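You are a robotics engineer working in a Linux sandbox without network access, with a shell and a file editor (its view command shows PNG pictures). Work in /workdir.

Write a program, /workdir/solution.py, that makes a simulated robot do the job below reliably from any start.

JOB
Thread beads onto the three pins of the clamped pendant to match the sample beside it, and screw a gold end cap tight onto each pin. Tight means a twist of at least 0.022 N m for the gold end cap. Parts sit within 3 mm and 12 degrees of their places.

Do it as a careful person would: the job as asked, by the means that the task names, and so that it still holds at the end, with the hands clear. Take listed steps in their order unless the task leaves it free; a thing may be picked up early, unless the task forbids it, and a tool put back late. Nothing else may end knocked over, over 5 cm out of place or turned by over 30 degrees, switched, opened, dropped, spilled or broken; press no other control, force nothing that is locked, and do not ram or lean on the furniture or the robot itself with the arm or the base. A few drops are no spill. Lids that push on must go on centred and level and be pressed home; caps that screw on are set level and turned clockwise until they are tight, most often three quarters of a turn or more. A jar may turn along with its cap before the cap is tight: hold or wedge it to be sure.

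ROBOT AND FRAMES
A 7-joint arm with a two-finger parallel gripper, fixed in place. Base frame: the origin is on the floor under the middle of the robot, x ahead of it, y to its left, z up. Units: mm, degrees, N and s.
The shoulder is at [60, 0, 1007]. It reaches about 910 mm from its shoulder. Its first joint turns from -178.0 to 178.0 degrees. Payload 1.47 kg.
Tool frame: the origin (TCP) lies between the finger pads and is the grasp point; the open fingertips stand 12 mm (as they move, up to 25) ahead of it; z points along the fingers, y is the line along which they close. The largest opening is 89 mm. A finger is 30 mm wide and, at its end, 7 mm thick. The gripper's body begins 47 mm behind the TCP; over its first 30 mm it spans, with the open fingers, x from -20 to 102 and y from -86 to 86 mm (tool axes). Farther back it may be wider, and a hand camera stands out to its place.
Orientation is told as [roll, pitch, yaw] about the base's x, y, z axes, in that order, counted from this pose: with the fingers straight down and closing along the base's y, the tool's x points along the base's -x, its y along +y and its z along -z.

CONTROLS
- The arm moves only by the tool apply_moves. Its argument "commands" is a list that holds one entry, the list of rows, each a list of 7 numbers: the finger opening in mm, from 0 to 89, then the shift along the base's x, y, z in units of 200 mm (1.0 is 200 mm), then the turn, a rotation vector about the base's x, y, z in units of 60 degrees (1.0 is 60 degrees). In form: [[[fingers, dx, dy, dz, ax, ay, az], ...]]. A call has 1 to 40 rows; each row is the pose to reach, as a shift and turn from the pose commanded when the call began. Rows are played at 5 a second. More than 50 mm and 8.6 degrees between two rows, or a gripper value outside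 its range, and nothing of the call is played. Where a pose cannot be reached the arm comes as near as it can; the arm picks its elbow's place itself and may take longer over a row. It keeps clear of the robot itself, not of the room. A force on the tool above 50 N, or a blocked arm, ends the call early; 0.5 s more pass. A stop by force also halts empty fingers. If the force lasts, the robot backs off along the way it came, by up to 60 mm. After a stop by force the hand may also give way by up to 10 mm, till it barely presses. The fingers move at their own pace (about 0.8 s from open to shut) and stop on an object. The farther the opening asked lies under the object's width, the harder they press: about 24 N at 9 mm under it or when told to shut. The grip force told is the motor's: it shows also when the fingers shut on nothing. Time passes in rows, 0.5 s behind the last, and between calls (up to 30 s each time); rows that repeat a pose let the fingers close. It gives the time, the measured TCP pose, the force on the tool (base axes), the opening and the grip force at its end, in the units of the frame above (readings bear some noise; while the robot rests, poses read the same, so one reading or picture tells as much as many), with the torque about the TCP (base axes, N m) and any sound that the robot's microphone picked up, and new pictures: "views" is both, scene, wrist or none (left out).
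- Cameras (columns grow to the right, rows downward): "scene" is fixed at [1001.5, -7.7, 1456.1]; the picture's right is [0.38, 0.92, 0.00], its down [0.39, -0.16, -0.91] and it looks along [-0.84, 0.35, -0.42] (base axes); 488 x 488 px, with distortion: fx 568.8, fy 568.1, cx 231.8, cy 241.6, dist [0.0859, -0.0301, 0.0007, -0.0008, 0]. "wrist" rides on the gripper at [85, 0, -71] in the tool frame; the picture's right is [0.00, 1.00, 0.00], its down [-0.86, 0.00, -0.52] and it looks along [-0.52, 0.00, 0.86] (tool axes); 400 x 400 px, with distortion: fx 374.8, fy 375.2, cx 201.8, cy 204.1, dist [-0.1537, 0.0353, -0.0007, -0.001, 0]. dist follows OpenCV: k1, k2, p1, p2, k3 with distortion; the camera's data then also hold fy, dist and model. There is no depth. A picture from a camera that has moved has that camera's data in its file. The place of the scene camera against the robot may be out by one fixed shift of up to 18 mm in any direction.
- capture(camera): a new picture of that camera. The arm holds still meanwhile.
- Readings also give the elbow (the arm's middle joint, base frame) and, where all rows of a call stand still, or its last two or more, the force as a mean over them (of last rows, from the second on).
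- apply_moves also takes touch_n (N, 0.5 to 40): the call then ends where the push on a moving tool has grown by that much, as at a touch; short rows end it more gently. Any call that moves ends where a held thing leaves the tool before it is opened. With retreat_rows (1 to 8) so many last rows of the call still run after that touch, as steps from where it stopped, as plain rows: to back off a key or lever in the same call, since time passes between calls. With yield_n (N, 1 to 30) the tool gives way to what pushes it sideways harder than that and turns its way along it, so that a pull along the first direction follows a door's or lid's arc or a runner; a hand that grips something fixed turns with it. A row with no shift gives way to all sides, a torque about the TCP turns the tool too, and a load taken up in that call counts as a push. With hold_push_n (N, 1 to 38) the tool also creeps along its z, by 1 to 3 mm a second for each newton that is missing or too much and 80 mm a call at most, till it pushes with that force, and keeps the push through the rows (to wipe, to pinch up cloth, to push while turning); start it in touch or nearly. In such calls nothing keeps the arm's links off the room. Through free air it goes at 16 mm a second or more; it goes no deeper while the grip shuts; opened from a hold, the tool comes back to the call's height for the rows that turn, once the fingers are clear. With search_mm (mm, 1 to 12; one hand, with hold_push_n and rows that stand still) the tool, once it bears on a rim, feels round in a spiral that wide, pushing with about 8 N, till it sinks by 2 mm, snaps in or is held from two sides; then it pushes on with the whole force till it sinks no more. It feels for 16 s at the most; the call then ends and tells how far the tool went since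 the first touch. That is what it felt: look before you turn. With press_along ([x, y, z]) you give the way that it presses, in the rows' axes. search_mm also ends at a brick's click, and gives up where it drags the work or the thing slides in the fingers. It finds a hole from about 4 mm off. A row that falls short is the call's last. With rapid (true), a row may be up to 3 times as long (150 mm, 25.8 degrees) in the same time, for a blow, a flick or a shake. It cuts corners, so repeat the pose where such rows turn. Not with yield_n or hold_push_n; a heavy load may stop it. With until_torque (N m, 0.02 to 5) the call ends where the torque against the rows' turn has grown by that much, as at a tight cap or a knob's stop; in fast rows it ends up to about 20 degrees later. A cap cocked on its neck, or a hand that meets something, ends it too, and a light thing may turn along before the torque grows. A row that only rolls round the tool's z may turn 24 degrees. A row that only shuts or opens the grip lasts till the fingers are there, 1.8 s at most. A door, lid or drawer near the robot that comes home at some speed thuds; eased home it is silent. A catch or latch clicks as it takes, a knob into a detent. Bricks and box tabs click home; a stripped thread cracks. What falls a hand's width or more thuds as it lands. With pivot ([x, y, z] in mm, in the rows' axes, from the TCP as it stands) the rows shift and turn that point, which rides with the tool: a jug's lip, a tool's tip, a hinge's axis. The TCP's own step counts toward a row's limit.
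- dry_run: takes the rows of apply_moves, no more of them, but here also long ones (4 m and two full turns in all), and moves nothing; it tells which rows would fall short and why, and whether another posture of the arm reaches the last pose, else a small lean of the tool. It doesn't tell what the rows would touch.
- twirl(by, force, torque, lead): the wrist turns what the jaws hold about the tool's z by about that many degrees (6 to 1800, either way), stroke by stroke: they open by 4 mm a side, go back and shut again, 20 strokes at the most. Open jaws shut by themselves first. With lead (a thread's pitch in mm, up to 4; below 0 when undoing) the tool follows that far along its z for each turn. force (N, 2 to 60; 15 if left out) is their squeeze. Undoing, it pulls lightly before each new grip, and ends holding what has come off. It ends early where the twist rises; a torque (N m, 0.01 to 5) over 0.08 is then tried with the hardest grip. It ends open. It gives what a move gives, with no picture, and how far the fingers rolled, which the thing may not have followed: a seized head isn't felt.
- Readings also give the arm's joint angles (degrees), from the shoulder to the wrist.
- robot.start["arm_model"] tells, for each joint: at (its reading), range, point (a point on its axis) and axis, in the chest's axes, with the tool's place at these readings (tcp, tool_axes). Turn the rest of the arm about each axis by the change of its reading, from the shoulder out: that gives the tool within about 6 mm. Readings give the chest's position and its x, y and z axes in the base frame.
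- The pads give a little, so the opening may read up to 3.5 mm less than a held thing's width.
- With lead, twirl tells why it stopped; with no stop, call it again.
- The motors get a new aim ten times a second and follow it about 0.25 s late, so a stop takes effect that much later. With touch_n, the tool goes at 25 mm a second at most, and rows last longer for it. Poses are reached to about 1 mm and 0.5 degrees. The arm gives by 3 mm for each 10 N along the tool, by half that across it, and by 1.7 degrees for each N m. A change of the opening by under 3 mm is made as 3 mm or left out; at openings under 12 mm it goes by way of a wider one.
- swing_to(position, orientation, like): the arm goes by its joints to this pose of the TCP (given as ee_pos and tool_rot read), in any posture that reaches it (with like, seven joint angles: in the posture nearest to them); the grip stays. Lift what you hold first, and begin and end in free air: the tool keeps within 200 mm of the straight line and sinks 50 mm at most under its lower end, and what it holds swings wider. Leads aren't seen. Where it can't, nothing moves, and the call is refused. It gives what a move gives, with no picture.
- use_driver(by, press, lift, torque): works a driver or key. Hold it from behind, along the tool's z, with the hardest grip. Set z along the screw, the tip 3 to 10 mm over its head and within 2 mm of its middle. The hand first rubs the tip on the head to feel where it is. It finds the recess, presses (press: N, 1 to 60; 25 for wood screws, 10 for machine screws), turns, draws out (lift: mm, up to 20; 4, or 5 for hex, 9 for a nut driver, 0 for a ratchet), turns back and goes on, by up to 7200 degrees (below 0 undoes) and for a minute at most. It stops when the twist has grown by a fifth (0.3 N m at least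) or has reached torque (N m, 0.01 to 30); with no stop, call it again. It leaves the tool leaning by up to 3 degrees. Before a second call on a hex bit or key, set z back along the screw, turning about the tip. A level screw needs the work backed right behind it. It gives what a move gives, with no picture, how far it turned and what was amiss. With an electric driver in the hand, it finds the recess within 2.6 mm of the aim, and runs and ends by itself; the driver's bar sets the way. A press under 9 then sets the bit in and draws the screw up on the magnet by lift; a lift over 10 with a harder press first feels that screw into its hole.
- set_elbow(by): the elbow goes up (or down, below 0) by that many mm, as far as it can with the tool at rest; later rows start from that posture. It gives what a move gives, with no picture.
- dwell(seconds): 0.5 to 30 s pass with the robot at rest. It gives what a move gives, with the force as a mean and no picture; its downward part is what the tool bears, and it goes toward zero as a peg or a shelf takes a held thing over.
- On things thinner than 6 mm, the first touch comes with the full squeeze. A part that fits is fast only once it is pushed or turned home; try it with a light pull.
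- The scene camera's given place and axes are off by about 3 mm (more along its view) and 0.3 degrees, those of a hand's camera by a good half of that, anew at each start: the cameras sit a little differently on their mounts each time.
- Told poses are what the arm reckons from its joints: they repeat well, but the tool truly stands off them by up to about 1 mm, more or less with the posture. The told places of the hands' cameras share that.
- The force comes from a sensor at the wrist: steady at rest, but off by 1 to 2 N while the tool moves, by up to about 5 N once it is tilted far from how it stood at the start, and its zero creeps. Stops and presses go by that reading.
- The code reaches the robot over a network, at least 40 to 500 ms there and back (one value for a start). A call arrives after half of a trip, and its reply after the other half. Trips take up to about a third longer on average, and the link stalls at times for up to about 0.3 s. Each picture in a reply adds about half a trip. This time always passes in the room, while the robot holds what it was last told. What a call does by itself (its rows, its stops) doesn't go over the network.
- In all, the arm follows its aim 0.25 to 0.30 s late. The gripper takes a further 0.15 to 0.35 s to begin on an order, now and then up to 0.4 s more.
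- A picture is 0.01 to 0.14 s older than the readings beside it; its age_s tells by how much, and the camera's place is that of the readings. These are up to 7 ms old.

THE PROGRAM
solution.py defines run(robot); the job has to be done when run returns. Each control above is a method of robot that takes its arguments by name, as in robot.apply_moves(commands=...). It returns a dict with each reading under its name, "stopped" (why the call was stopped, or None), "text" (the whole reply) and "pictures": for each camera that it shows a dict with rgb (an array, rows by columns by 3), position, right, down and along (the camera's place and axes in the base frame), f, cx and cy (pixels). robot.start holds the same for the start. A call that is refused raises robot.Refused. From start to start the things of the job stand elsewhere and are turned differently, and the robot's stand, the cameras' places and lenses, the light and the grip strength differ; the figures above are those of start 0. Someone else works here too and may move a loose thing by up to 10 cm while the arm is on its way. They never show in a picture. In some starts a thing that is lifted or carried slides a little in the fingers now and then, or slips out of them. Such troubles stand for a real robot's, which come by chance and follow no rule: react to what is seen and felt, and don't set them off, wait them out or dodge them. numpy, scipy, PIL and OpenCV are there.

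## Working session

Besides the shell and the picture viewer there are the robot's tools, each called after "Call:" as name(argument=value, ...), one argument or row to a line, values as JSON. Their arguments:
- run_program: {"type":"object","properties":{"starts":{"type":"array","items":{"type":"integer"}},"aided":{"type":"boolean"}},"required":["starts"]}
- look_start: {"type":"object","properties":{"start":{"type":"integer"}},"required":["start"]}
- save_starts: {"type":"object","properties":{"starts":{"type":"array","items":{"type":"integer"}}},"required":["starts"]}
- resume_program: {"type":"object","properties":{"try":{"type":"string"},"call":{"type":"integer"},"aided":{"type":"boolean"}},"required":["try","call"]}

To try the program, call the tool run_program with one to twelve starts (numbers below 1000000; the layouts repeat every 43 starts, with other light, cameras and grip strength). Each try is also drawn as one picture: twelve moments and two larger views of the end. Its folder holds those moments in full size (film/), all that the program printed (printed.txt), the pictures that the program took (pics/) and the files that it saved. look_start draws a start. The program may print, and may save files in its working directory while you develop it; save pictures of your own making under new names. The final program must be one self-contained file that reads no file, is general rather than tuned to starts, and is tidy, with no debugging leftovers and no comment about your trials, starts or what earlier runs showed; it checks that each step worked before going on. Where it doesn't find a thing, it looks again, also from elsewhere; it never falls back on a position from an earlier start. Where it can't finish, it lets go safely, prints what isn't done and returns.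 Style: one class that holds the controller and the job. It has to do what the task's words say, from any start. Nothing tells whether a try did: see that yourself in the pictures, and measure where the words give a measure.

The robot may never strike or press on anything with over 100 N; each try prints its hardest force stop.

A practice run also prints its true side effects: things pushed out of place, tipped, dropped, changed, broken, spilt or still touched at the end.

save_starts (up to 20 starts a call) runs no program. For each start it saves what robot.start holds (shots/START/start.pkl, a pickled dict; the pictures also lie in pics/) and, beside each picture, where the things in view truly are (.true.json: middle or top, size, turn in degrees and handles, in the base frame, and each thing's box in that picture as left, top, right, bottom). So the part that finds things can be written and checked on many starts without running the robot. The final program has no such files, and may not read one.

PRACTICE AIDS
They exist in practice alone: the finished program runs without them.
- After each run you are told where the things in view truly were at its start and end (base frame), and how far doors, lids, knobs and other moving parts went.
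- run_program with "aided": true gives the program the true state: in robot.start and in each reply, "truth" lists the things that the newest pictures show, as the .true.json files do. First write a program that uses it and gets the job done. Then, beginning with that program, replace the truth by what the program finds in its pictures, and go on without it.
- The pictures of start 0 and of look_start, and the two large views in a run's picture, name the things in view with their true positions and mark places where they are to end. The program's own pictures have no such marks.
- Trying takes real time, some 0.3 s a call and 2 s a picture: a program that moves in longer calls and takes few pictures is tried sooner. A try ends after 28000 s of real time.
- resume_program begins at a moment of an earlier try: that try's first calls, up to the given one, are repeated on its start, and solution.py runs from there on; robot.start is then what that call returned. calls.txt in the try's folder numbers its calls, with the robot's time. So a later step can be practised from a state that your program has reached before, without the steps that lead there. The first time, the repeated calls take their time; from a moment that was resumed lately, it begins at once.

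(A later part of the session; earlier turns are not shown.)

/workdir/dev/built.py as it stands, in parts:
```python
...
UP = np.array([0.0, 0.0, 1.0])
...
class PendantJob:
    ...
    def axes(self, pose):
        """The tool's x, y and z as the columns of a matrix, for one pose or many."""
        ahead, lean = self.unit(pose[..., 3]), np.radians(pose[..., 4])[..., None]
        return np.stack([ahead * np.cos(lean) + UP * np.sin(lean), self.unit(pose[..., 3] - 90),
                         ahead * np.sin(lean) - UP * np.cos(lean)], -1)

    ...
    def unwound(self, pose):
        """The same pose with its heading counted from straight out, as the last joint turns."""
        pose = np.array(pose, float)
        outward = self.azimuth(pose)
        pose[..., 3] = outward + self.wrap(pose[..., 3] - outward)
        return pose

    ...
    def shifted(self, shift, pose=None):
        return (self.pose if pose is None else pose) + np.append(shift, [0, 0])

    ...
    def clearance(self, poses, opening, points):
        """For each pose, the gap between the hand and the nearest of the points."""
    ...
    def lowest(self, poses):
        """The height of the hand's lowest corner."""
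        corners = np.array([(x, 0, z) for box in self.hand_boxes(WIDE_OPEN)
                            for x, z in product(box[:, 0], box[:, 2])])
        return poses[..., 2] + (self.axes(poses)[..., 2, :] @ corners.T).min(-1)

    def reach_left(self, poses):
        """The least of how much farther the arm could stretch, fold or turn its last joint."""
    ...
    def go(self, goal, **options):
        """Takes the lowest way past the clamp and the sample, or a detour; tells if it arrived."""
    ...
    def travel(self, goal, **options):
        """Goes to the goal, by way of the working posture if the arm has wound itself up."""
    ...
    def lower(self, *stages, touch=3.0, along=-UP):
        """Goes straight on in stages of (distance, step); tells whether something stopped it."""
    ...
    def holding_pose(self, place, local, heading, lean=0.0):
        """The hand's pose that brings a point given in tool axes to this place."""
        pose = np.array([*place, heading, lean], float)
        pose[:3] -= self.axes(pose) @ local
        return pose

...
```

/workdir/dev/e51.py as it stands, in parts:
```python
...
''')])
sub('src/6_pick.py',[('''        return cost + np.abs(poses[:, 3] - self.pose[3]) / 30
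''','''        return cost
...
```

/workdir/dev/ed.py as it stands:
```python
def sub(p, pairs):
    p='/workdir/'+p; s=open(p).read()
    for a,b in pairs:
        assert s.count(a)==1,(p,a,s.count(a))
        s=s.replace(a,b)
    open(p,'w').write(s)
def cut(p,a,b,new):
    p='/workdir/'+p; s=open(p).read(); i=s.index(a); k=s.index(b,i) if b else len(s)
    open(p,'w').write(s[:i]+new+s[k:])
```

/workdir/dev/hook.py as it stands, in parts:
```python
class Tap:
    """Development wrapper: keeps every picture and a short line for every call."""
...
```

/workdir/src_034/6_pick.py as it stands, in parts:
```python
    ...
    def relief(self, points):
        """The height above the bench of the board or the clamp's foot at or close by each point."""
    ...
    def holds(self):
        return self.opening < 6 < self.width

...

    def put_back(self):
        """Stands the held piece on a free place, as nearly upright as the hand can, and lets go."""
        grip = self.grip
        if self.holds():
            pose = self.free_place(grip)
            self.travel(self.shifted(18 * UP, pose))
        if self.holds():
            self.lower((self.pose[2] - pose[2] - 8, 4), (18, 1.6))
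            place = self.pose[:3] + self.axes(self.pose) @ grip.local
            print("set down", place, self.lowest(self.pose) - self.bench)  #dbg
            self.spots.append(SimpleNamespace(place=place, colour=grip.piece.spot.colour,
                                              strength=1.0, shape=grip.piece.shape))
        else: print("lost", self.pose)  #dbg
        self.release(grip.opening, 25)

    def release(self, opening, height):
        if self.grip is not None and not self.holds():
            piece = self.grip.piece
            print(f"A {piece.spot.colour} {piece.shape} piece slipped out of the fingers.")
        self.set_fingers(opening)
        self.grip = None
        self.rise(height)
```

Call:
run_program(
  starts=[38,235463],
)

```text
start 38: the program ran to its end; ended at 1012 s after 451 calls; force stops 0; side effects: none; picture: runs/036_start38/film.png
truly, at the start (base frame, mm): pink barrel bead middle [474.0, 98.0, 952.0], turned 103.0 degrees; teal cube bead middle [362.0, 291.0, 946.0], turned -110.0 degrees; white round bead middle [558.0, 135.0, 947.0], turned 140.0 degrees; silver ribbed bead middle [423.0, 477.0, 944.0], turned 83.0 degrees; purple hexagonal bead middle [457.0, -25.0, 951.0], turned -70.0 degrees; pink round bead middle [561.0, 284.0, 947.0], turned -70.0 degrees; blue barrel bead middle [360.0, 51.0, 947.0], turned 57.0 degrees; white cube bead middle [568.0, 432.0, 946.0], turned 137.0 degrees; pink barrel bead middle [514.0, 238.0, 947.0], turned 26.0 degrees; teal cube bead middle [400.0, 142.0, 946.0], turned -57.0 degrees; white round bead middle [517.0, 419.0, 947.0], turned 176.0 degrees; gold end cap middle [427.0, 370.0, 952.0], turned 3.0 degrees; gold end cap middle [507.0,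 -25.0, 952.0], turned -90.0 degrees; gold end cap middle [485.0, 37.0, 952.0], turned -143.0 degrees; pink cube bead middle [407.0, -25.0, 951.0], turned -70.0 degrees; flocked bead board middle [457.0, 25.0, 942.0], turned -90.0 degrees
truly, at the end (base frame, mm): pink barrel bead middle [463.0, 146.0, 1017.0], turned 99.0 degrees; teal cube bead middle [463.0, 214.0, 1031.0], turned -135.0 degrees; white round bead middle [463.0, 146.0, 1045.0], turned 140.0 degrees; silver ribbed bead middle [463.0, 180.0, 1014.0], turned 82.0 degrees; purple hexagonal bead middle [463.0, 180.0, 1025.0], turned -47.0 degrees; pink round bead middle [463.0, 181.0, 1038.0], turned -69.0 degrees; blue barrel bead middle [463.0, 180.0, 1052.0], turned 147.0 degrees; white cube bead middle [463.0, 180.0, 1066.0], turned 135.0 degrees; pink barrel bead middle [463.0, 214.0, 1017.0], turned 22.0 degrees; teal cube bead middle [463.0, 146.0, 1031.0], turned -46.0 degrees; white round bead middle [463.0, 214.0, 1045.0], turned -158.0 degrees; gold end cap middle [462.0, 180.0, 1081.0], turned 16.0 degrees; gold end cap middle [462.0, 214.0, 1059.0], turned -88.0 degrees; gold end cap middle [462.0, 146.0, 1059.0], turned -125.0 degrees; purple round bead middle [507.0, 75.0, 952.0], turned -70.0 degrees; teal barrel bead middle [407.0, 285.0, 952.0], turned -70.0 degrees
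truly, parts that move: bench scale tare button slides from 0 (shut) to 2 (open) mm: -0 at the start, -0 to -0 on the way, -0 at the end
['# Done: all beads are threaded and the three end caps are tight.'] 1012.1

start 235463: the program ran to its end; ended at 587 s after 194 calls; force stops 0; side effects: none; picture: runs/036_start235463/film.png
truly, at the start (base frame, mm): pink barrel bead middle [474.0, 98.0, 952.0], turned 103.0 degrees; teal cube bead middle [362.0, 291.0, 946.0], turned -110.0 degrees; white round bead middle [558.0, 135.0, 947.0], turned 140.0 degrees; silver ribbed bead middle [423.0, 477.0, 944.0], turned 83.0 degrees; purple hexagonal bead middle [457.0, -25.0, 951.0], turned -70.0 degrees; pink round bead middle [561.0, 284.0, 947.0], turned -70.0 degrees; blue barrel bead middle [360.0, 50.0, 947.0], turned 57.0 degrees; white cube bead middle [568.0, 432.0, 946.0], turned 137.0 degrees; pink barrel bead middle [514.0, 238.0, 947.0], turned 26.0 degrees; teal cube bead middle [400.0, 142.0, 946.0], turned -57.0 degrees; white round bead middle [517.0, 419.0, 947.0], turned 176.0 degrees; gold end cap middle [427.0, 370.0, 952.0], turned 3.0 degrees; gold end cap middle [507.0, -25.0, 952.0], turned -90.0 degrees; gold end cap middle [485.0, 37.0, 952.0], turned -143.0 degrees; teal barrel bead middle [407.0, 285.0, 952.0], turned -70.0 degrees
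truly, at the end (base frame, mm): pink barrel bead middle [423.0, 50.0, 964.0], turned 119.0 degrees; teal cube bead middle [362.0, 291.0, 946.0], turned -110.0 degrees; white round bead middle [463.0, 145.0, 1045.0], turned 140.0 degrees; silver ribbed bead middle [423.0, 477.0, 944.0], turned 83.0 degrees; purple hexagonal bead middle [417.0, 47.0, 951.0], turned 6.0 degrees; pink round bead middle [561.0, 284.0, 947.0], turned -70.0 degrees; blue barrel bead middle [360.0, 50.0, 947.0], turned 57.0 degrees; white cube bead middle [568.0, 432.0, 946.0], turned 137.0 degrees; pink barrel bead middle [463.0, 146.0, 1017.0], turned 25.0 degrees; teal cube bead middle [463.0, 146.0, 1031.0], turned -46.0 degrees; white round bead middle [517.0, 419.0, 947.0], turned 176.0 degrees; gold end cap middle [427.0, 370.0, 952.0], turned 3.0 degrees; gold end cap middle [507.0, -25.0, 952.0], turned -90.0 degrees; gold end cap middle [485.0, 37.0, 952.0], turned -143.0 degrees; flocked bead board middle [457.0, 25.0, 942.0], turned -90.0 degrees; purple round bead middle [507.0, 75.0, 952.0], turned -70.0 degrees
truly, parts that move: bench scale tare button slides from 0 (shut) to 2 (open) mm: -0 at the start, -0 to -0 on the way, -0 at the end
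['# Not finished: no pink barrel piece was found.', '# Pin 1: 3 beads on, end cap not done.', '# Pin 2: 0 beads on, end cap not done.', '# Pin 3: 0 beads on, end cap not done.'] 586.5
```

```bash
cd /workdir; python dev/A.py 036 | grep -v detour | cut -c1-160; for s in 38 235463; do echo == $s; grep "^# \(inspect pale\|grip \|set down\)" runs/036_start$s/calls.log | sed 's/  */ /g' | cut -c3-130 | grep -A2 "round \(lying\|aslant\) \[" | head -14; done
```

```text
036_start235463 {'setdown': 3, 'inspect': 28, 'blank': 14} lead 0.13 turned []
     # Not finished: no pink barrel piece was found.
036_start38 {'setdown': 6, 'inspect': 25, 'blank': 1} lead 0.08 turned ['888', '911', '917']
== 38
inspect pale [520.44 419.94 949.2 ] round lying [517.77 418.93 947.86 88.38 90. 0. ] -0.6 0.64 | cube lying 0.49
grip [518.01 427.33 969.33 88.38 -5. ] [-6.5 0. 22.12] False 229 85 0.0 room 99.0
set down [497.46 380.07 953.6 ] 5.22532246389153
inspect pale [501.19 382.02 949.2 ] round aslant [497.08 381.58 953.85 134.79 45.18 0. ] 4.5 0.94 | round aslant 0.53
grip [489.83 388.89 972.63 134.79 -10. ] [-6.87 0. 20.28] False 115 35 0.0 room 72.0
set down [482.26 380.14 953.77] 5.3183784362917095
== 235463
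```

```bash
cd /workdir; grep "^#" runs/036_start235463/calls.log | grep -v "^# \(view\|stroke\|probe 0\|down to\|gripped\|tips\|caught\|  tints\|clamp\|row\|pins\|felt\|sample\|boards\|placed\)" | sed 's/  */ /g' | cut -c3-135 | head -24; grep -B4 -A3 -m1 "^# set down" runs/036_start235463/calls.log | cut -c1-170
```

```text
bias [-0.56 -1.7 -0.35 -0.06 -0.07 0.11] [0.12 0.2 0.12 0.13 0.13 0.03]
detour 16 165.0 [ 563.6 -103.2 1102.4 37.8 -25. ] [ 477.38 -160.57 1102.13 -151. -25. ]
inspect pink [406.79 -24.76 949.1 ] cube standing [407.3 -25.4 952.62 0. 0. 64.71] 6.0 1.0 | cube lying 0.63
inspect pink [473.69 99.48 949.1 ] barrel standing [474.18 97.57 953.14 0. 0. 0. ] 5.5 0.87 | barrel leaning 0.58
grip [474.18 91.26 974.09 -90. -15. ] [-0.68 -0. 21.87] False 108 -15 0.0 room 10.0
hover [0.09 0.88] 1.1
set down [422.99 50.11 965.01] 17.96343176723917
inspect pink [429.44 54.83 949.1 ] hexagonal standing [427.45 53.49 951.17 0. 0. 12.49] 5.1 0.28 | round standing 0.27
inspect pink [418.48 57.67 949.1 ] round standing [420.09 55.53 951.95 0. 0. 0. ] 5.1 0.24 | barrel standing 0.24
inspect pink [406.74 -25.59 949.1 ] cube standing [407.08 -25.44 952.6 0. 0. 65.43] 6.0 1.04 | cube lying 0.6
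detour 7 165.0 [ 439. 8. 1012.2 0.2 0.1] [ 507.6 192.74 1047.12 0.02 -20. ]
inspect pink [514.77 237.57 949.1 ] barrel standing [514.9 237.41 948.62 0. 0. 0. ] 1.0 0.93 | barrel leaning 0.69
grip [521.21 237.41 969.57 0. -15. ] [-0.68 -0. 21.87] False 114 -15 0.0 room 14.3
hover [-0.28 -0.01] 0.98
set down [497.86 305.1 953.91] 7.863431767239149
inspect pink [497.24 306.21 949.1 ] barrel standing [497.59 304.93 953.94 0. 0. 0. ] 6.3 0.8 | round standing 0.52
grip [497.59 304.93 972.84 -90. 0. ] [ 0. 0. 18.9] True 0 0 0.0 room 10.0
hover [0.23 0.13] 0.84
inspect teal [400.94 141.56 949.1 ] cube standing [400.59 141.45 947.52 0. 0. 79.61] 0.9 0.84 | round standing 0.6
grip [ 398.54 130.29 970.08 -100.39 -20. ] [-2.95 0. 25.08] False 124 -20 0.0 room 8.0
hover [0.06 0.67] 1.15
set down [572.3 79.54 947.18] 1.9614404338376517
inspect teal [572.84 80.61 949.1 ] cube standing [572.7 79.88 947.82 0. 0. 9.72] 1.2 0.81 | cube leaning 0.58
grip [572.7 79.88 967.72 -80.28 0. ] [ 0. 0. 19.9] True 1 0 0.0 room 36.4
# gripped [-0.59  0.   21.36] 12.7
45 apply 1  t=140.5 p=[473.8, 85.3, 994.7] r=[-0.1, -15.0, 90.1] F=[0.0, 0.3, 0.1] T=[-0.05, 0.02, 0.0] w=12.7/28.3 j=[-8, -11, 11, 125, 19, 66, 85] e=1304  
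46 apply 6  t=142.7 p=[423.3, 44.1, 988.3] r=[0.0, -14.9, 97.7] F=[0.5, -0.3, 0.2] T=[0.04, 0.07, 0.02] w=12.7/28.4 j=[-9, -19, 6, 133, 18, 70, 73] e=1301  
47 apply 16 {'touch_n': 3.0} t=144.0 p=[423.8, 44.1, 985.5] r=[0.0, -14.9, 97.7] F=[0.2, 0.0, 1.0] T=[-0.01, 0.03, 0.02] w=12.7/27.8 j=[-9, -19, 6, 134, 18, 69, 72] e=130
# set down [422.99  50.11 965.01] 17.96343176723917
48 apply 2  t=145.7 p=[423.8, 44.1, 985.5] r=[0.0, -14.9, 97.7] F=[0.2, 0.1, 0.4] T=[-0.02, 0.04, 0.02] w=22.8/0.0 j=[-9, -19, 6, 134, 18, 69, 72] e=1301  mean force: [0.
49 apply 1  t=147.0 p=[424.1, 43.8, 1009.7] r=[0.0, -14.8, 97.7] F=[0.3, 0.0, -0.1] T=[0.01, 0.05, 0.03] w=22.8/0.1 j=[-9, -20, 6, 130, 17, 73, 73] e=1300  
50 apply 5  t=148.9 p=[377.2, 91.2, 1054.3] r=[-0.2, 0.0, 90.0] F=[0.2, 0.2, 0.1] T=[-0.02, 0.07, 0.0] w=22.8/0.0 j=[-8, -31, 18, 130, 10, 80, 96] e=1283  
```

```bash
cd /workdir/dev; python - <<'EOF'
import glob,re,numpy as np
z=[]
for f in glob.glob('/workdir/runs/02[678]*/calls.log')+glob.glob('/workdir/runs/03*/calls.log'):
    z+=[float(m.split()[2])-940 for m in re.findall(r'# set down \[(.*?)\]',open(f).read())]
print(len(z),dict(zip(*[a.tolist() for a in np.unique(np.round(z),return_counts=True)])))
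EOF
python - <<'EOF'
from ed import *
cut('src/6_pick.py','    def put_back(self):','    def release(','''    def set_down(self, grip):
        """Lowers the held piece onto a place that seemed free; tells if it met the ground there.
        Either way the place is noted as taken."""
        pose = self.free_place(grip)
        spot = SimpleNamespace(place=pose[:3] + self.axes(pose) @ grip.local, colour=None,
                               shape=None, strength=0.0)
        self.spots.append(spot)
        if not self.travel(self.shifted(18 * UP, pose)) or not self.holds():
            return False
        self.lower((self.pose[2] - pose[2] - 8, 4), (18, 1.6))
        print("set down", self.pose[:3] + self.axes(self.pose) @ grip.local, self.lowest(self.pose) - self.bench, "above", round(self.pose[2] - pose[2] - self.relief(spot.place), 1))  #dbg
        if self.holds() and self.pose[2] > pose[2] + self.relief(spot.place) + 4:
            return False
        spot.colour, spot.shape, spot.strength = grip.piece.spot.colour, grip.piece.shape, 1.0
        return True

    def put_back(self):
        """Stands the held piece on a free place, as nearly upright as the hand can, and lets go."""
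        for _ in range(4):
            if not self.holds() or self.set_down(self.grip):
                break
        self.release(self.grip.opening, 25)

''')
EOF
cat > r6.py <<'EOF'


class Blocked(PendantJob):
    """Development only: first aims each set-down at another piece, to practise the touch check."""
    def put_back(s):
        s.first = True
        super().put_back()
    def free_place(s, grip):
        pose = super().free_place(grip)
        if s.first:
            s.first = False
            for spot in sorted(s.spots, key=lambda p: np.linalg.norm(p.place - s.pose[:3])):
                if spot.colour not in ('pink', 'teal', 'blue', 'gold') or spot.strength < 0.6: continue
                aim = s.holding_pose(np.append(spot.place[:2] + s.dice.uniform(-4, 4, 2), s.bench + 9), grip.local, pose[3], pose[4])
                aim = s.unwound(aim)
                if s.clearance(aim[None], 30, s.fixtures)[0] > 15 and s.reach_left(aim) > 20:
                    print('AIMED AT', spot.colour, spot.place)
                    return aim
        return pose


def run(robot):
    import builtins
    j = Blocked(Tap(robot))
    j.dice = np.random.default_rng(1)
    j.robot.job = j; j.robot.most = 1300; j.robot.longest = 3200
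    try: j.run()
    except KeyboardInterrupt: builtins.print('WATCHDOG')
    finally: builtins.print([l.strip() for l in open('calls.log') if l.startswith(('# Done', '# Not', '# Pin'))], j.reply['clock'])
EOF
cd ..; grep -n "\.colour" src/*.py | grep -v dbg | cut -c1-150; dev/build.sh r6.py
```

```text
128 {4.0: 1, 6.0: 15, 7.0: 22, 8.0: 20, 9.0: 7, 11.0: 8, 12.0: 22, 13.0: 16, 14.0: 13, 15.0: 3, 25.0: 1}
src/5_fit.py:132:        charts = [self.outline_map(view, spot.place, spot.colour) for view in views]
src/5_fit.py:139:        for shape in self.likely_shapes(spot.colour, charts):
src/5_fit.py:159:        chart = self.outline_map(view, middle[:3], piece.spot.colour)
src/5_fit.py:166:        return spot.colour == "pale" and np.mean(rgb.max(2) > 250) > 0.2
src/5_fit.py:176:                     if s.colour == spot.colour and np.linalg.norm(s.place - spot.place) < 22]
src/5_fit.py:211:                self.spots = [spot for spot in self.spots if spot.colour != colour]
src/5_fit.py:215:                spots = [s for s in self.spots if s.colour == colour and s.shape in (None, shape)]
src/6_pick.py:141:            raise RuntimeError(f"the {piece.spot.colour} {piece.shape} piece cannot be gripped")
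src/6_pick.py:242:        spot.colour, spot.shape, spot.strength = grip.piece.spot.colour, grip.piece.shape, 1.0
src/6_pick.py:255:            print(f"A {piece.spot.colour} {piece.shape} piece slipped out of the fingers.")
src/7_job.py:67:            self.bring(bead.colour, bead.shape, pin, heading)
src/7_job.py:79:        raise RuntimeError(f"the {bead.colour} {bead.shape} bead would not go onto its pin")
1665 solution.py
```

```bash
cd /workdir; ls; ls dev; cat dev/r6.py; cat src/6_pick.py
```

```text
__pycache__
dev
pics
runs
shots
solution.py
src
src_021
src_027
src_028
src_034
start0
view
A.py
B.py
L.sh
S.sh
T_round.py
build.sh
built.py
cam.py
data.py
e1.py
e2.py
e3.py
e4.py
e40.py
e41.py
e42.py
e5.py
e50.py
e51.py
e52.py
e6.py
e7.py
e8.py
e9.py
ed.py
final_033.py
final_034.py
hook.py
lib0.py
mkpairs.py
mont.py
mont0.py
off.py
r1.py
r2.py
r3.py
r4.py
r5.py
r6.py
r9.py
t1.py
t10.py
t11.py
t12.py
t13.py
t14.py
t15.py
t16.py
t17.py
t18.py
t19.py
t2.py
t20.py
t21.py
t22.py
t23.py
t24.py
t25.py
t26.py
t27.py
t28.py
t3.py
t30.py
t31.py
t32.py
t33.py
t34.py
t35.py
t36.py
t37.py
t38.py
t39.py
t4.py
t40.py
t41.py
t42.py
t43.py
t44.py
t45.py
t5.py
t6.py
t7.py
t8.py
t9.py
tab.py
tab2.py
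z.py


class Blocked(PendantJob):
    """Development only: first aims each set-down at another piece, to practise the touch check."""
    def put_back(s):
        s.first = True
        super().put_back()
    def free_place(s, grip):
        pose = super().free_place(grip)
        if s.first:
            s.first = False
            for spot in sorted(s.spots, key=lambda p: np.linalg.norm(p.place - s.pose[:3])):
                if spot.colour not in ('pink', 'teal', 'blue', 'gold') or spot.strength < 0.6: continue
                aim = s.holding_pose(np.append(spot.place[:2] + s.dice.uniform(-4, 4, 2), s.bench + 9), grip.local, pose[3], pose[4])
                aim = s.unwound(aim)
                if s.clearance(aim[None], 30, s.fixtures)[0] > 15 and s.reach_left(aim) > 20:
                    print('AIMED AT', spot.colour, spot.place)
                    return aim
        return pose


def run(robot):
    import builtins
    j = Blocked(Tap(robot))
    j.dice = np.random.default_rng(1)
    j.robot.job = j; j.robot.most = 1300; j.robot.longest = 3200
    try: j.run()
    except KeyboardInterrupt: builtins.print('WATCHDOG')
    finally: builtins.print([l.strip() for l in open('calls.log') if l.startswith(('# Done', '# Not', '# Pin'))], j.reply['clock'])
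    # ------------------------------------------------------------------ picking up and setting down

    def clutter(self, views, points):
        """How surely something other than bench or board is at each point, from 0 to 1."""
        maps = [self.sample(v, ndimage.maximum_filter(1 - self.feature(v, "plain"), 3), points)
                for v in views]
        return np.min([np.where(seen, values, 1.0) for values, seen in maps], 0)

    def relief(self, points):
        """The height above the bench of the board or the clamp's foot at or close by each point."""
        radii = np.linalg.norm((points - self.clamp.place)[..., :2], axis=-1)
        heights = FOOT * (radii < FOOT_RADIUS + 2)
        for board in self.boards:
            inside = np.abs((points - board.place) @ self.plan_axes(board.turn).T).max(-1)
            heights = np.maximum(heights, BOARD * (inside < BOARD_HALF_WIDTH + 3))
        return heights

    def other_pieces(self, piece):
        """Points on the tops of the other pieces."""
        rim = 8 * self.unit(np.arange(0.0, 360.0, 60.0))
        tops = [np.append(spot.place[:2], self.bench + 14) + rim
                for spot in self.spots if spot is not piece.spot]
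        return np.reshape(tops, (-1, 3))

    def fingertips(self, poses, openings):
        """For each pose, points of the patches that the fingertips sweep as they shut."""
        x, y = (v.ravel() for v in np.meshgrid(np.linspace(-15, 15, 9),
                                               [-1, -0.8, -0.55, -0.3, 0.3, 0.55, 0.8, 1]))
        tips = np.stack(np.broadcast_arrays(x, y * (openings[:, None] / 2 + 7.5), FINGERTIP), -1)
        return poses[:, None, :3] + tips @ self.axes(poses).transpose(0, 2, 1)

    def grip_options(self, piece):
        """Hand poses round a piece, as deep as the ground allows, with their openings and
        the angles by which the fingers stand askew to its flat sides."""
        bearing, spin, sides = piece.guess[3], piece.guess[5], SHAPES[piece.shape][0]
        if piece.stance == "standing":
            bearing, turns = bearing + spin + 90, np.arange(0.0, 360.0, 15.0)
        else:
            turns, sides = np.arange(0.0, 360.0, 90.0), 0
        turn, lean, ahead = (v.ravel() for v in np.meshgrid(
            turns, np.arange(-30.0, 41.0, 5.0), np.arange(-12.0, 12.1, 1.5)))
        heading = bearing + turn
        places = piece.guess[:3] + ahead[:, None] * self.unit(heading)
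        poses = np.column_stack([places, heading, lean])
        tools = self.axes(poses)
        openings = 2 * self.extent(piece.shape, piece.guess[None], tools[..., 1])[0] + 9
        poses[:, :3] -= FINGERTIP * tools[..., 2]
        floor = piece.ground + np.where(lean == 0, 2, 1)
        poses[:, 2] += floor - self.fingertips(poses, openings)[..., 2].min(1)
        for _ in range(2):
            tips = self.fingertips(poses, openings)
            sunk = np.maximum(self.bench + self.relief(tips) + 0.8 - tips[..., 2], 0).max(1)
            poses[:, :3] += tools[..., 2] * (sunk / tools[:, 2, 2])[:, None]
        return self.unwound(poses), openings, np.abs(self.wrap(turn * sides)) / max(sides, 1)

    def place_cost(self, piece, poses, openings):
        """What speaks against each grip where it is: reach, clutter and earlier failures."""
        reach = np.minimum(self.reach_left(poses), self.reach_left(self.shifted(25 * UP, poses)))
        tips = self.fingertips(poses, openings)
        middles = tips.mean(1)
        tips[..., 2] = piece.ground
        unknown = (np.linalg.norm(tips - piece.guess[:3], axis=2) > 15) & (self.relief(tips) < FOOT)
        under_tips = np.sort(self.clutter(piece.views, tips) * unknown, 1)[:, -4:].mean(1)
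        cameras = poses[:, :3] + self.axes(poses) @ (CAMERA_PLACE + 12 * np.array([1, 0, 1]))
        ring = self.bench * UP + 20 * self.unit(np.arange(0, 360, 45))
        under_camera = self.clutter(self.overview, cameras[:, None] * [1, 1, 0] + ring).max(1)
        cost = (30 * np.maximum(5 - reach, 0) + 250 * under_tips
                + 5 * under_camera * np.maximum(self.bench + 60 - cameras[:, 2], 0))
        for middle, heading in self.failed_grips:
            cost += 300 * np.exp(-(np.linalg.norm(middles - middle, axis=1) / 8) ** 2
                                 - (self.wrap(poses[:, 3] - heading, 180) / 25) ** 2)
        self.under = under_tips  #dbg
        return cost

    def rated_grips(self, piece, heading):
        """All grips on a piece, cheapest first: those from which it can be threaded, then those
        that stand it up or shift it, and last those too shallow for more than a sweep aside."""
        middle, axis = (v[0] for v in self.stances(piece.guess[None])[:2])
        standing, cap = piece.stance == "standing", piece.shape == "cap"
        poses, openings, askew = self.grip_options(piece)
        tools, lean = self.axes(poses), poses[:, 4]
        local, bore = np.einsum("nij,ni->nj", tools, middle - poses[:, :3]), axis @ tools
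        off_middle = np.abs(local[:, 0])
        direct = standing & (lean == 0) & (off_middle < (3.1 if cap else 6.1)) & (askew < 1)
        cost = np.where(direct, 2 * off_middle, 100 + np.abs(lean) / 2 + off_middle + 3 * askew)

        # Leaning the hand stands the piece up, unless it would tip back or fall too far.
        slant = np.degrees(np.arctan2(bore[:, 0], -bore[:, 2]))
        upright = self.wrap(slant - 15, 360 if cap else 180) + 15
        set_lean = np.clip(upright, -25, 50)
        set_poses = poses * [0, 0, 0, 1, 0] + np.outer(set_lean, [0, 0, 0, 0, 1])
        fall = (np.sum(self.axes(set_poses)[:, 2] * local, 1) - self.lowest(set_poses)
                - (middle[2] - piece.ground if standing else 8.5))
        awkward = 8 * np.maximum(np.abs(upright - set_lean) - 20, 0) + 25 * np.maximum(fall, 0)
        shift_only = ~np.bool_(standing) & ((np.abs(bore[:, 1]) > 0.2) | (awkward > 220))
        set_lean = np.where(shift_only, np.maximum(lean, -25), set_lean)
        cost += np.where(shift_only, 220, awkward)

        # Flat sides can be held by their upper half, round ones only past their middle.
        deepest = FINGERTIP + np.where((askew < 20) & (SHAPES[piece.shape][0] > 0), 0.5, -2.0)
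        sweep = local[:, 2] > deepest + 0.8
        deepest[sweep] = FINGERTIP + 1.0
        cost[sweep] = 450 + off_middle[sweep]
        cost += 60 * np.maximum(local[:, 2] - deepest, 0) + 40 * np.maximum(off_middle - 11, 0)
        cost += self.place_cost(piece, poses, openings) + np.abs(poses[:, 3] - heading) / 15
        for k in np.argsort(cost):
            self.dbg = (round(upright[k]), "shift" * int(shift_only[k]), round(self.under[k], 2))  #dbg
            yield SimpleNamespace(piece=piece, pose=poses[k], opening=openings[k], local=local[k],
                                  direct=direct[k] and not sweep[k], sweep=sweep[k], cost=cost[k],
                                  set_lean=set_lean[k], deepest=max(deepest[k], local[k, 2]))

    def sweep_room(self, grip, side, near):
        """The least gap round the hand as it sweeps to its left (1) or right (-1)."""
        way = np.append(side * self.unit(grip.pose[3] + 90), [0, 0])
        poses = grip.pose + np.outer(np.linspace(8, SWEEP, 5), way)
        tips = self.fingertips(poses, np.full(len(poses), grip.opening))
        blocked = np.any(self.bench + self.relief(tips) > tips[..., 2])
        return -1.0 if blocked else self.clearance(poses, grip.opening, near).min()

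    def plan_grip(self, piece, heading):
        """The cheapest grip that has room, with its way in; the hand is to end at this heading."""
        others = self.other_pieces(piece)
        near = self.fixtures[np.linalg.norm(self.fixtures[:, :2] - piece.guess[:2], axis=1) < 220]
        best, least = None, 1500.0
        for grip in self.rated_grips(piece, heading):
            if grip.cost > least:
                break
            way_in = self.withdrawn(grip.pose, np.arange(0, 130, 12))
            room = self.clearance(way_in, grip.opening, near).min()
            if grip.sweep and room > 0:
                sides = {side: self.sweep_room(grip, side, np.vstack([near, others]))
                         for side in (-1, 1)}
                grip.sweep = max(sides, key=sides.get)
                room = min(room, sides[grip.sweep])
            cost = (grip.cost + 20 * max(8 - room, 0)
                    + 25 * max(6 - self.clearance(grip.pose[None], grip.opening, others)[0], 0))
            if room > 0 and cost < least:
                best, least = grip, cost
                dbg = (*self.dbg, "room", round(room, 1))  #dbg
        if best is None:
            raise RuntimeError(f"the {piece.spot.colour} {piece.shape} piece cannot be gripped")
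        print("grip", best.pose, best.local, best.direct, "sweep" * bool(best.sweep), round(least), *dbg)  #dbg
        self.least = least  #dbg
        for back in np.arange(HOVER, 130, 15):
            best.entry = self.withdrawn(best.pose, back)
            above = best.entry + np.outer(np.arange(0, TALLEST, 12), [0, 0, 1, 0, 0])
            if not best.pose[4] or self.clearance(above, best.opening, near).min() > 8:
                break
        return best

    def holds(self):
        return self.opening < 6 < self.width

    def pick_up(self, grip):
        """Takes the piece if it still lies as it was seen; tells whether it is in the hand."""
        self.set_fingers(grip.opening, 0)
        if self.travel(grip.entry):
            if self.move(self.withdrawn(grip.pose, HOVER), stride=25, rest=1, views="wrist"):
                if not self.lies_still(grip.piece, self.picture()):
                    self.move(grip.entry, stride=25)
                    return False
                if self.reach_round(grip):
                    (self.sweep_aside if grip.sweep else self.close_on)(grip)
            self.move(grip.entry, stride=25)
        if self.grip is None:
            self.failed_grips.append((self.withdrawn(grip.pose, -FINGERTIP)[:3], grip.pose[3]))
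        return self.grip is not None

    def lies_still(self, piece, view):
        guess, mark = self.refit(piece, view, piece.guess, np.array([3, 3, 0, 0, 0, 0]))
        print("hover", guess[:2] - piece.guess[:2], round(mark, 2))  #dbg
        return mark > 0.3 and np.linalg.norm(guess[:2] - piece.guess[:2]) < 2.8

    def reach_round(self, grip):
        """Lowers the open fingers round the piece; tells whether they got deep enough."""
        along = self.axes(grip.pose)[:, 2]
        depth = (grip.pose[:3] - self.pose[:3]) @ along
        if self.lower((depth - 6, 4), (6, 2), touch=4, along=along):
            print("touched", (grip.pose[:3] - self.pose[:3]) @ along)  #dbg
            if (grip.piece.guess[:3] - self.pose[:3]) @ along > grip.deepest + 1:
                return False
            self.move(self.shifted(1.3 * UP))
        return True

    def sweep_aside(self, grip):
        """Slides the piece out of a tight place with the inside of one finger."""
        start = self.pose
        self.lower((SWEEP, 3), touch=6, along=grip.sweep * self.unit(start[3] + 90))
        shift = self.pose[:3] - start[:3]
        print("swept", shift, self.reply["stopped"])  #dbg
        grip.piece.spot.place = grip.piece.spot.place + 0.9 * shift
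        grip.entry = self.shifted(shift, grip.entry)

    def close_on(self, grip):
        """Shuts the fingers on the piece; opens them again if it is not caught."""
        piece = grip.piece
        self.set_fingers(0)
        grip.local = (piece.guess[:3] - self.pose[:3]) @ self.axes(self.pose) * [1, 0, 1]
        print("gripped", grip.local, self.width)  #dbg
        if self.holds():
            self.forget(piece.spot)
            self.grip = grip
        else:
            self.set_fingers(grip.opening)

    def free_place(self, grip):
        """The hand's pose for setting the held piece down on a flat, empty place near by."""
        grid = self.level_grid(self.clamp.place, 340, 5, self.bench + 2)
        rough = (ndimage.maximum_filter(self.clutter(self.overview, grid), 13)
                 + ndimage.morphological_gradient(self.relief(grid), 13) / BOARD)
        places, rough = grid[::3, ::3].reshape(-1, 3), rough[::3, ::3].ravel()
        near = np.vstack([self.fixtures, self.other_pieces(grip.piece)])
        room = np.linalg.norm(places[:, None, :2] - near[:, :2], axis=2).min(1)
        clamp = np.linalg.norm(places - self.clamp.place, axis=1)
        radius = np.linalg.norm(places[:, :2] - self.shoulder[:2], axis=1)
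        cost = (500 * rough + 10 * np.maximum(45 - room, 0) + 5 * np.maximum(125 - clamp, 0)
                + 5 * np.maximum(np.abs(radius - 460) - 120, 0)
                + np.linalg.norm(places[:, :2] - self.pose[:2], axis=1) / 4)
        for place in places[np.argsort(cost)[:200]]:
            poses = self.unwound([
                self.holding_pose(place + 7 * UP, grip.local, heading, grip.set_lean)
                for heading in self.azimuth(place) + np.arange(-90, 91, 30)])
            fine = ((self.clearance(poses, 30, self.fixtures) > 15) & (self.reach_left(poses) > 20)
                    & (self.clearance(poses, 30, near) > 3))
            if fine.any():
                return poses[fine][np.abs(poses[fine, 3] - self.pose[3]).argmin()]
        raise RuntimeError("there is no free place on the bench")

    def set_down(self, grip):
        """Lowers the held piece onto a place that seemed free; tells if it met the ground there.
        Either way the place is noted as taken."""
        pose = self.free_place(grip)
        spot = SimpleNamespace(place=pose[:3] + self.axes(pose) @ grip.local, colour=None,
                               shape=None, strength=0.0)
        self.spots.append(spot)
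        if not self.travel(self.shifted(18 * UP, pose)) or not self.holds():
            return False
        self.lower((self.pose[2] - pose[2] - 8, 4), (18, 1.6))
        print("set down", self.pose[:3] + self.axes(self.pose) @ grip.local, self.lowest(self.pose) - self.bench, "above", round(self.pose[2] - pose[2] - self.relief(spot.place), 1))  #dbg
        if self.holds() and self.pose[2] > pose[2] + self.relief(spot.place) + 4:
            return False
        spot.colour, spot.shape, spot.strength = grip.piece.spot.colour, grip.piece.shape, 1.0
        return True

    def put_back(self):
        """Stands the held piece on a free place, as nearly upright as the hand can, and lets go."""
        for _ in range(4):
            if not self.holds() or self.set_down(self.grip):
                break
        self.release(self.grip.opening, 25)

    def release(self, opening, height):
        if self.grip is not None and not self.holds():
            piece = self.grip.piece
            print(f"A {piece.spot.colour} {piece.shape} piece slipped out of the fingers.")
        self.set_fingers(opening)
        self.grip = None
        self.rise(height)
```

Call:
run_program(
  starts=[38,14,3],
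)

```text
start 38: the program ran to its end; ended at 1131 s after 484 calls; force stops 0; side effects: none; picture: runs/037_start38/film.png
truly, at the start (base frame, mm): pink barrel bead middle [474.0, 98.0, 952.0], turned 103.0 degrees; teal cube bead middle [362.0, 291.0, 946.0], turned -110.0 degrees; white round bead middle [558.0, 135.0, 947.0], turned 140.0 degrees; silver ribbed bead middle [423.0, 477.0, 944.0], turned 83.0 degrees; purple hexagonal bead middle [457.0, -25.0, 951.0], turned -70.0 degrees; pink round bead middle [561.0, 284.0, 947.0], turned -70.0 degrees; blue barrel bead middle [360.0, 51.0, 947.0], turned 57.0 degrees; white cube bead middle [568.0, 432.0, 946.0], turned 137.0 degrees; pink barrel bead middle [514.0, 238.0, 947.0], turned 26.0 degrees; teal cube bead middle [400.0, 142.0, 946.0], turned -57.0 degrees; white round bead middle [517.0, 419.0, 947.0], turned 176.0 degrees; gold end cap middle [427.0, 370.0, 952.0], turned 3.0 degrees; gold end cap middle [507.0, -25.0, 952.0], turned -90.0 degrees; gold end cap middle [485.0, 37.0, 952.0], turned -143.0 degrees; pink cube bead middle [407.0, -25.0, 951.0], turned -70.0 degrees; flocked bead board middle [457.0, 25.0, 942.0], turned -90.0 degrees
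truly, at the end (base frame, mm): pink barrel bead middle [463.0, 146.0, 1017.0], turned 97.0 degrees; teal cube bead middle [463.0, 214.0, 1031.0], turned -135.0 degrees; white round bead middle [463.0, 146.0, 1045.0], turned 139.0 degrees; silver ribbed bead middle [463.0, 180.0, 1014.0], turned 82.0 degrees; purple hexagonal bead middle [463.0, 180.0, 1025.0], turned -46.0 degrees; pink round bead middle [463.0, 180.0, 1038.0], turned -70.0 degrees; blue barrel bead middle [463.0, 181.0, 1052.0], turned 57.0 degrees; white cube bead middle [463.0, 180.0, 1066.0], turned 136.0 degrees; pink barrel bead middle [463.0, 214.0, 1017.0], turned -163.0 degrees; teal cube bead middle [463.0, 147.0, 1031.0], turned 44.0 degrees; white round bead middle [462.0, 214.0, 1045.0], turned 14.0 degrees; gold end cap middle [462.0, 180.0, 1081.0], turned 4.0 degrees; gold end cap middle [462.0, 214.0, 1059.0], turned -89.0 degrees; gold end cap middle [462.0, 146.0, 1059.0], turned -127.0 degrees; purple round bead middle [507.0, 75.0, 952.0], turned -70.0 degrees; teal barrel bead middle [407.0, 285.0, 952.0], turned -70.0 degrees
truly, parts that move: bench scale tare button slides from 0 (shut) to 2 (open) mm: -0 at the start, -0 to -0 on the way, -0 at the end
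['# Done: all beads are threaded and the three end caps are tight.'] 1130.8

start 14: the program ran to its end; ended at 1023 s after 474 calls; force stops 0; side effects: none; picture: runs/037_start14/film.png
truly, at the start (base frame, mm): pink barrel bead middle [248.0, 409.0, 947.0], turned -115.0 degrees; teal cube bead middle [85.0, 501.0, 947.0], turned -18.0 degrees; white round bead middle [472.0, 415.0, 947.0], turned 38.0 degrees; silver ribbed bead middle [231.0, 639.0, 944.0], turned 135.0 degrees; purple hexagonal bead middle [446.0, 437.0, 946.0], turned -49.0 degrees; pink round bead middle [307.0, 542.0, 947.0], turned -150.0 degrees; blue barrel bead middle [278.0, 293.0, 947.0], turned 51.0 degrees; white cube bead middle [204.0, 609.0, 951.0], turned -132.0 degrees; pink barrel bead middle [189.0, 458.0, 947.0], turned -160.0 degrees; teal cube bead middle [199.0, 380.0, 946.0], turned -44.0 degrees; white round bead middle [62.0, 678.0, 947.0], turned -28.0 degrees; gold end cap middle [157.0, 560.0, 952.0], turned -45.0 degrees; gold end cap middle [522.0, 383.0, 947.0], turned 149.0 degrees; gold end cap middle [376.0, 341.0, 952.0], turned -45.0 degrees; teal barrel bead middle [157.0, 489.0, 952.0], turned -25.0 degrees; flocked bead board middle [157.0, 560.0, 942.0], turned -45.0 degrees
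truly, at the end (base frame, mm): pink barrel bead middle [294.0, 430.0, 1017.0], turned 150.0 degrees; teal cube bead middle [247.0, 478.0, 1031.0], turned -91.0 degrees; white round bead middle [294.0, 430.0, 1045.0], turned 38.0 degrees; silver ribbed bead middle [270.0, 454.0, 1014.0], turned -152.0 degrees; purple hexagonal bead middle [271.0, 454.0, 1025.0], turned -120.0 degrees; pink round bead middle [270.0, 455.0, 1038.0], turned -135.0 degrees; blue barrel bead middle [270.0, 454.0, 1052.0], turned 111.0 degrees; white cube bead middle [270.0, 454.0, 1066.0], turned -180.0 degrees; pink barrel bead middle [246.0, 478.0, 1017.0], turned -160.0 degrees; teal cube bead middle [294.0, 431.0, 1031.0], turned -90.0 degrees; white round bead middle [246.0, 479.0, 1045.0], turned -33.0 degrees; gold end cap middle [294.0, 430.0, 1059.0], turned -43.0 degrees; gold end cap middle [270.0, 454.0, 1081.0], turned -119.0 degrees; gold end cap middle [246.0, 478.0, 1059.0], turned -57.0 degrees; purple round bead middle [376.0, 412.0, 952.0], turned -25.0 degrees; teal barrel bead middle [157.0, 489.0, 952.0], turned -25.0 degrees
truly, parts that move: bench scale tare button slides from 0 (shut) to 2 (open) mm: -0 at the start, -0 to -0 on the way, -0 at the end
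['# Done: all beads are threaded and the three end caps are tight.'] 1023.3

start 3: the program ran to its end; ended at 989 s after 430 calls; force stops 0; side effects: none; picture: runs/037_start3/film.png
truly, at the start (base frame, mm): pink barrel bead middle [394.0, 323.0, 952.0], turned -46.0 degrees; teal cube bead middle [136.0, 430.0, 949.0], turned -32.0 degrees; white round bead middle [548.0, 339.0, 947.0], turned -152.0 degrees; silver ribbed bead middle [119.0, 514.0, 949.0], turned 68.0 degrees; purple hexagonal bead middle [461.0, 165.0, 946.0], turned -10.0 degrees; pink round bead middle [351.0, 464.0, 947.0], turned 99.0 degrees; blue barrel bead middle [379.0, 271.0, 952.0], turned -52.0 degrees; white cube bead middle [229.0, 536.0, 951.0], turned -156.0 degrees; pink barrel bead middle [239.0, 488.0, 952.0], turned -103.0 degrees; teal cube bead middle [318.0, 286.0, 948.0], turned 35.0 degrees; white round bead middle [359.0, 528.0, 947.0], turned 65.0 degrees; gold end cap middle [204.0, 508.0, 952.0], turned -88.0 degrees; gold end cap middle [559.0, 218.0, 947.0], turned 108.0 degrees; gold end cap middle [414.0, 277.0, 952.0], turned -66.0 degrees; teal barrel bead middle [199.0, 425.0, 952.0], turned -13.0 degrees; flocked bead board middle [185.0, 494.0, 942.0], turned -33.0 degrees
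truly, at the end (base frame, mm): pink barrel bead middle [366.0, 359.0, 1017.0], turned -20.0 degrees; teal cube bead middle [318.0, 408.0, 1031.0], turned -1.0 degrees; white round bead middle [317.0, 408.0, 1045.0], turned -159.0 degrees; silver ribbed bead middle [342.0, 383.0, 1014.0], turned 68.0 degrees; purple hexagonal bead middle [342.0, 384.0, 1025.0], turned -2.0 degrees; pink round bead middle [341.0, 384.0, 1038.0], turned 23.0 degrees; blue barrel bead middle [341.0, 384.0, 1052.0], turned -81.0 degrees; white cube bead middle [342.0, 384.0, 1066.0], turned -93.0 degrees; pink barrel bead middle [317.0, 408.0, 1017.0], turned -115.0 degrees; teal cube bead middle [365.0, 360.0, 1031.0], turned 88.0 degrees; white round bead middle [365.0, 360.0, 1045.0], turned 66.0 degrees; gold end cap middle [317.0, 407.0, 1059.0], turned -87.0 degrees; gold end cap middle [341.0, 383.0, 1081.0], turned 109.0 degrees; gold end cap middle [365.0, 359.0, 1059.0], turned -81.0 degrees; purple round bead middle [440.0, 343.0, 952.0], turned -46.0 degrees; flocked bead board middle [415.0, 277.0, 942.0], turned -66.0 degrees
truly, parts that move: bench scale tare button slides from 0 (shut) to 2 (open) mm: -0 at the start, -0 to -0 on the way, -0 at the end
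['# Done: all beads are threaded and the three end caps are tight.'] 989.0
```

```bash
cd /workdir; grep -h "AIMED\|set down" runs/037_*/calls.log | cut -c1-160; python dev/A.py 037 | grep -v detour | cut -c1-200 | head -60
```

```text
# AIMED AT gold [520.07 384.18 948.7 ]
# set down [517.47 382.37 961.84] 16.174063371169723 above 13.1
# set down [515.38 323.72 947.32] 1.6667045875133226 above -1.4
# AIMED AT teal [157.13 488.21 948.7 ]
# set down [159.15 486.72 966.95] 21.549111712721697 above 13.2
# set down [110.62 564.24 951.74] 6.363419320783464 above -2.0
# AIMED AT blue [277.07 293.18 948.7 ]
# set down [274.79 296.86 962.43] 13.558446325716659 above 13.8
# set down [470.42 264.38 949.23] 0.3584482871045793 above 0.6
# AIMED AT gold [158.04 561.11 948.7 ]
# set down [157.73 558.01 965.68] 20.66316804968801 above 12.0
# set down [110.93 564.11 951.38] 6.363155992910492 above -2.3
# AIMED AT gold [375.45 342.53 948.7 ]
# set down [376.54 345.85 964.76] 20.449121049692167 above 11.1
# set down [470.44 264.23 945.38] 1.0349001769073993 above -3.3
# AIMED AT gold [416.16 277.77 948.2 ]
# set down [416.46 281.47 965.32] 19.6066907887938 above 12.1
# set down [555.85 283.1  946.38] 0.7491117127216285 above -1.8
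# AIMED AT gold [416.16 277.77 948.2 ]
# set down [414.86 277.32 964.78] 22.150843285148653 above 11.6
# set down [556.36 283.3  945.68] 3.0508432851486305 above -2.5
# AIMED AT teal [199.27 424.74 952.12]
# set down [202.26 424.55 965.95] 19.268626616987945 above 12.8
# set down [165.86 477.75 952.25] 5.568626616988013 above -0.9
# AIMED AT pink [389.06 210.89 950.94]
# set down [390.64 207.15 964.03] 20.221494660757116 above 10.9
# set down [539.83 297.8  946.29] 2.329356060756936 above -1.9
# AIMED AT blue [359.82  51.43 949.2 ]
# set down [363.06  50.5  962.64] 16.134887725860267 above 13.4
# set down [421.36  50.13 952.42] 5.963428655630423 above -1.8
# AIMED AT blue [359.82  51.43 949.2 ]
# set down [360.14  47.87 962.06] 16.135528678407923 above 12.8
# set down [423.    35.25 952.06] 6.135528678407923 above -2.2
# AIMED AT pink [561.34 284.5  949.2 ]
# set down [563.21 284.87 962.12] 15.484393207969333 above 13.0
# set down [497.35 305.25 953.72] 7.084393207969356 above -0.4
# AIMED AT pink [561.34 284.5  949.2 ]
# set down [559.68 285.3  961.96] 13.557097876855437 above 12.7
# set down [497.05 304.35 953.69] 5.309623220832123 above -0.5
# AIMED AT pink [561.34 284.5  949.2 ]
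# set down [558.65 283.75 961.48] 12.941128071343883 above 12.3
# set down [497.05 304.75 953.98] 5.441128071343883 above -0.2
# AIMED AT gold [428.24 370.71 949.2 ]
# set down [426.74 369.28 966.29] 20.718756776009172 above 12.1
# set down [466.8  334.95 951.88] 6.407905922110899 above -2.3
037_start14 {'setdown': 10, 'inspect': 25, 'blank': 0} lead 0.1 turned ['890', '892', '895']
     # travel short [ 360.9  445.1 1130.1  156.1   -0.2] [ 270.13  454.34 1130.75  150.54    0.  ] stopped in row 8
037_start3 {'setdown': 8, 'inspect': 24, 'blank': 0} lead 0.09 turned ['881', '890', '913']
037_start38 {'setdown': 12, 'inspect': 29, 'blank': 2} lead 0.13 turned ['896', '908', '900']
     # hover [ 3.   -2.87] -0.11
```

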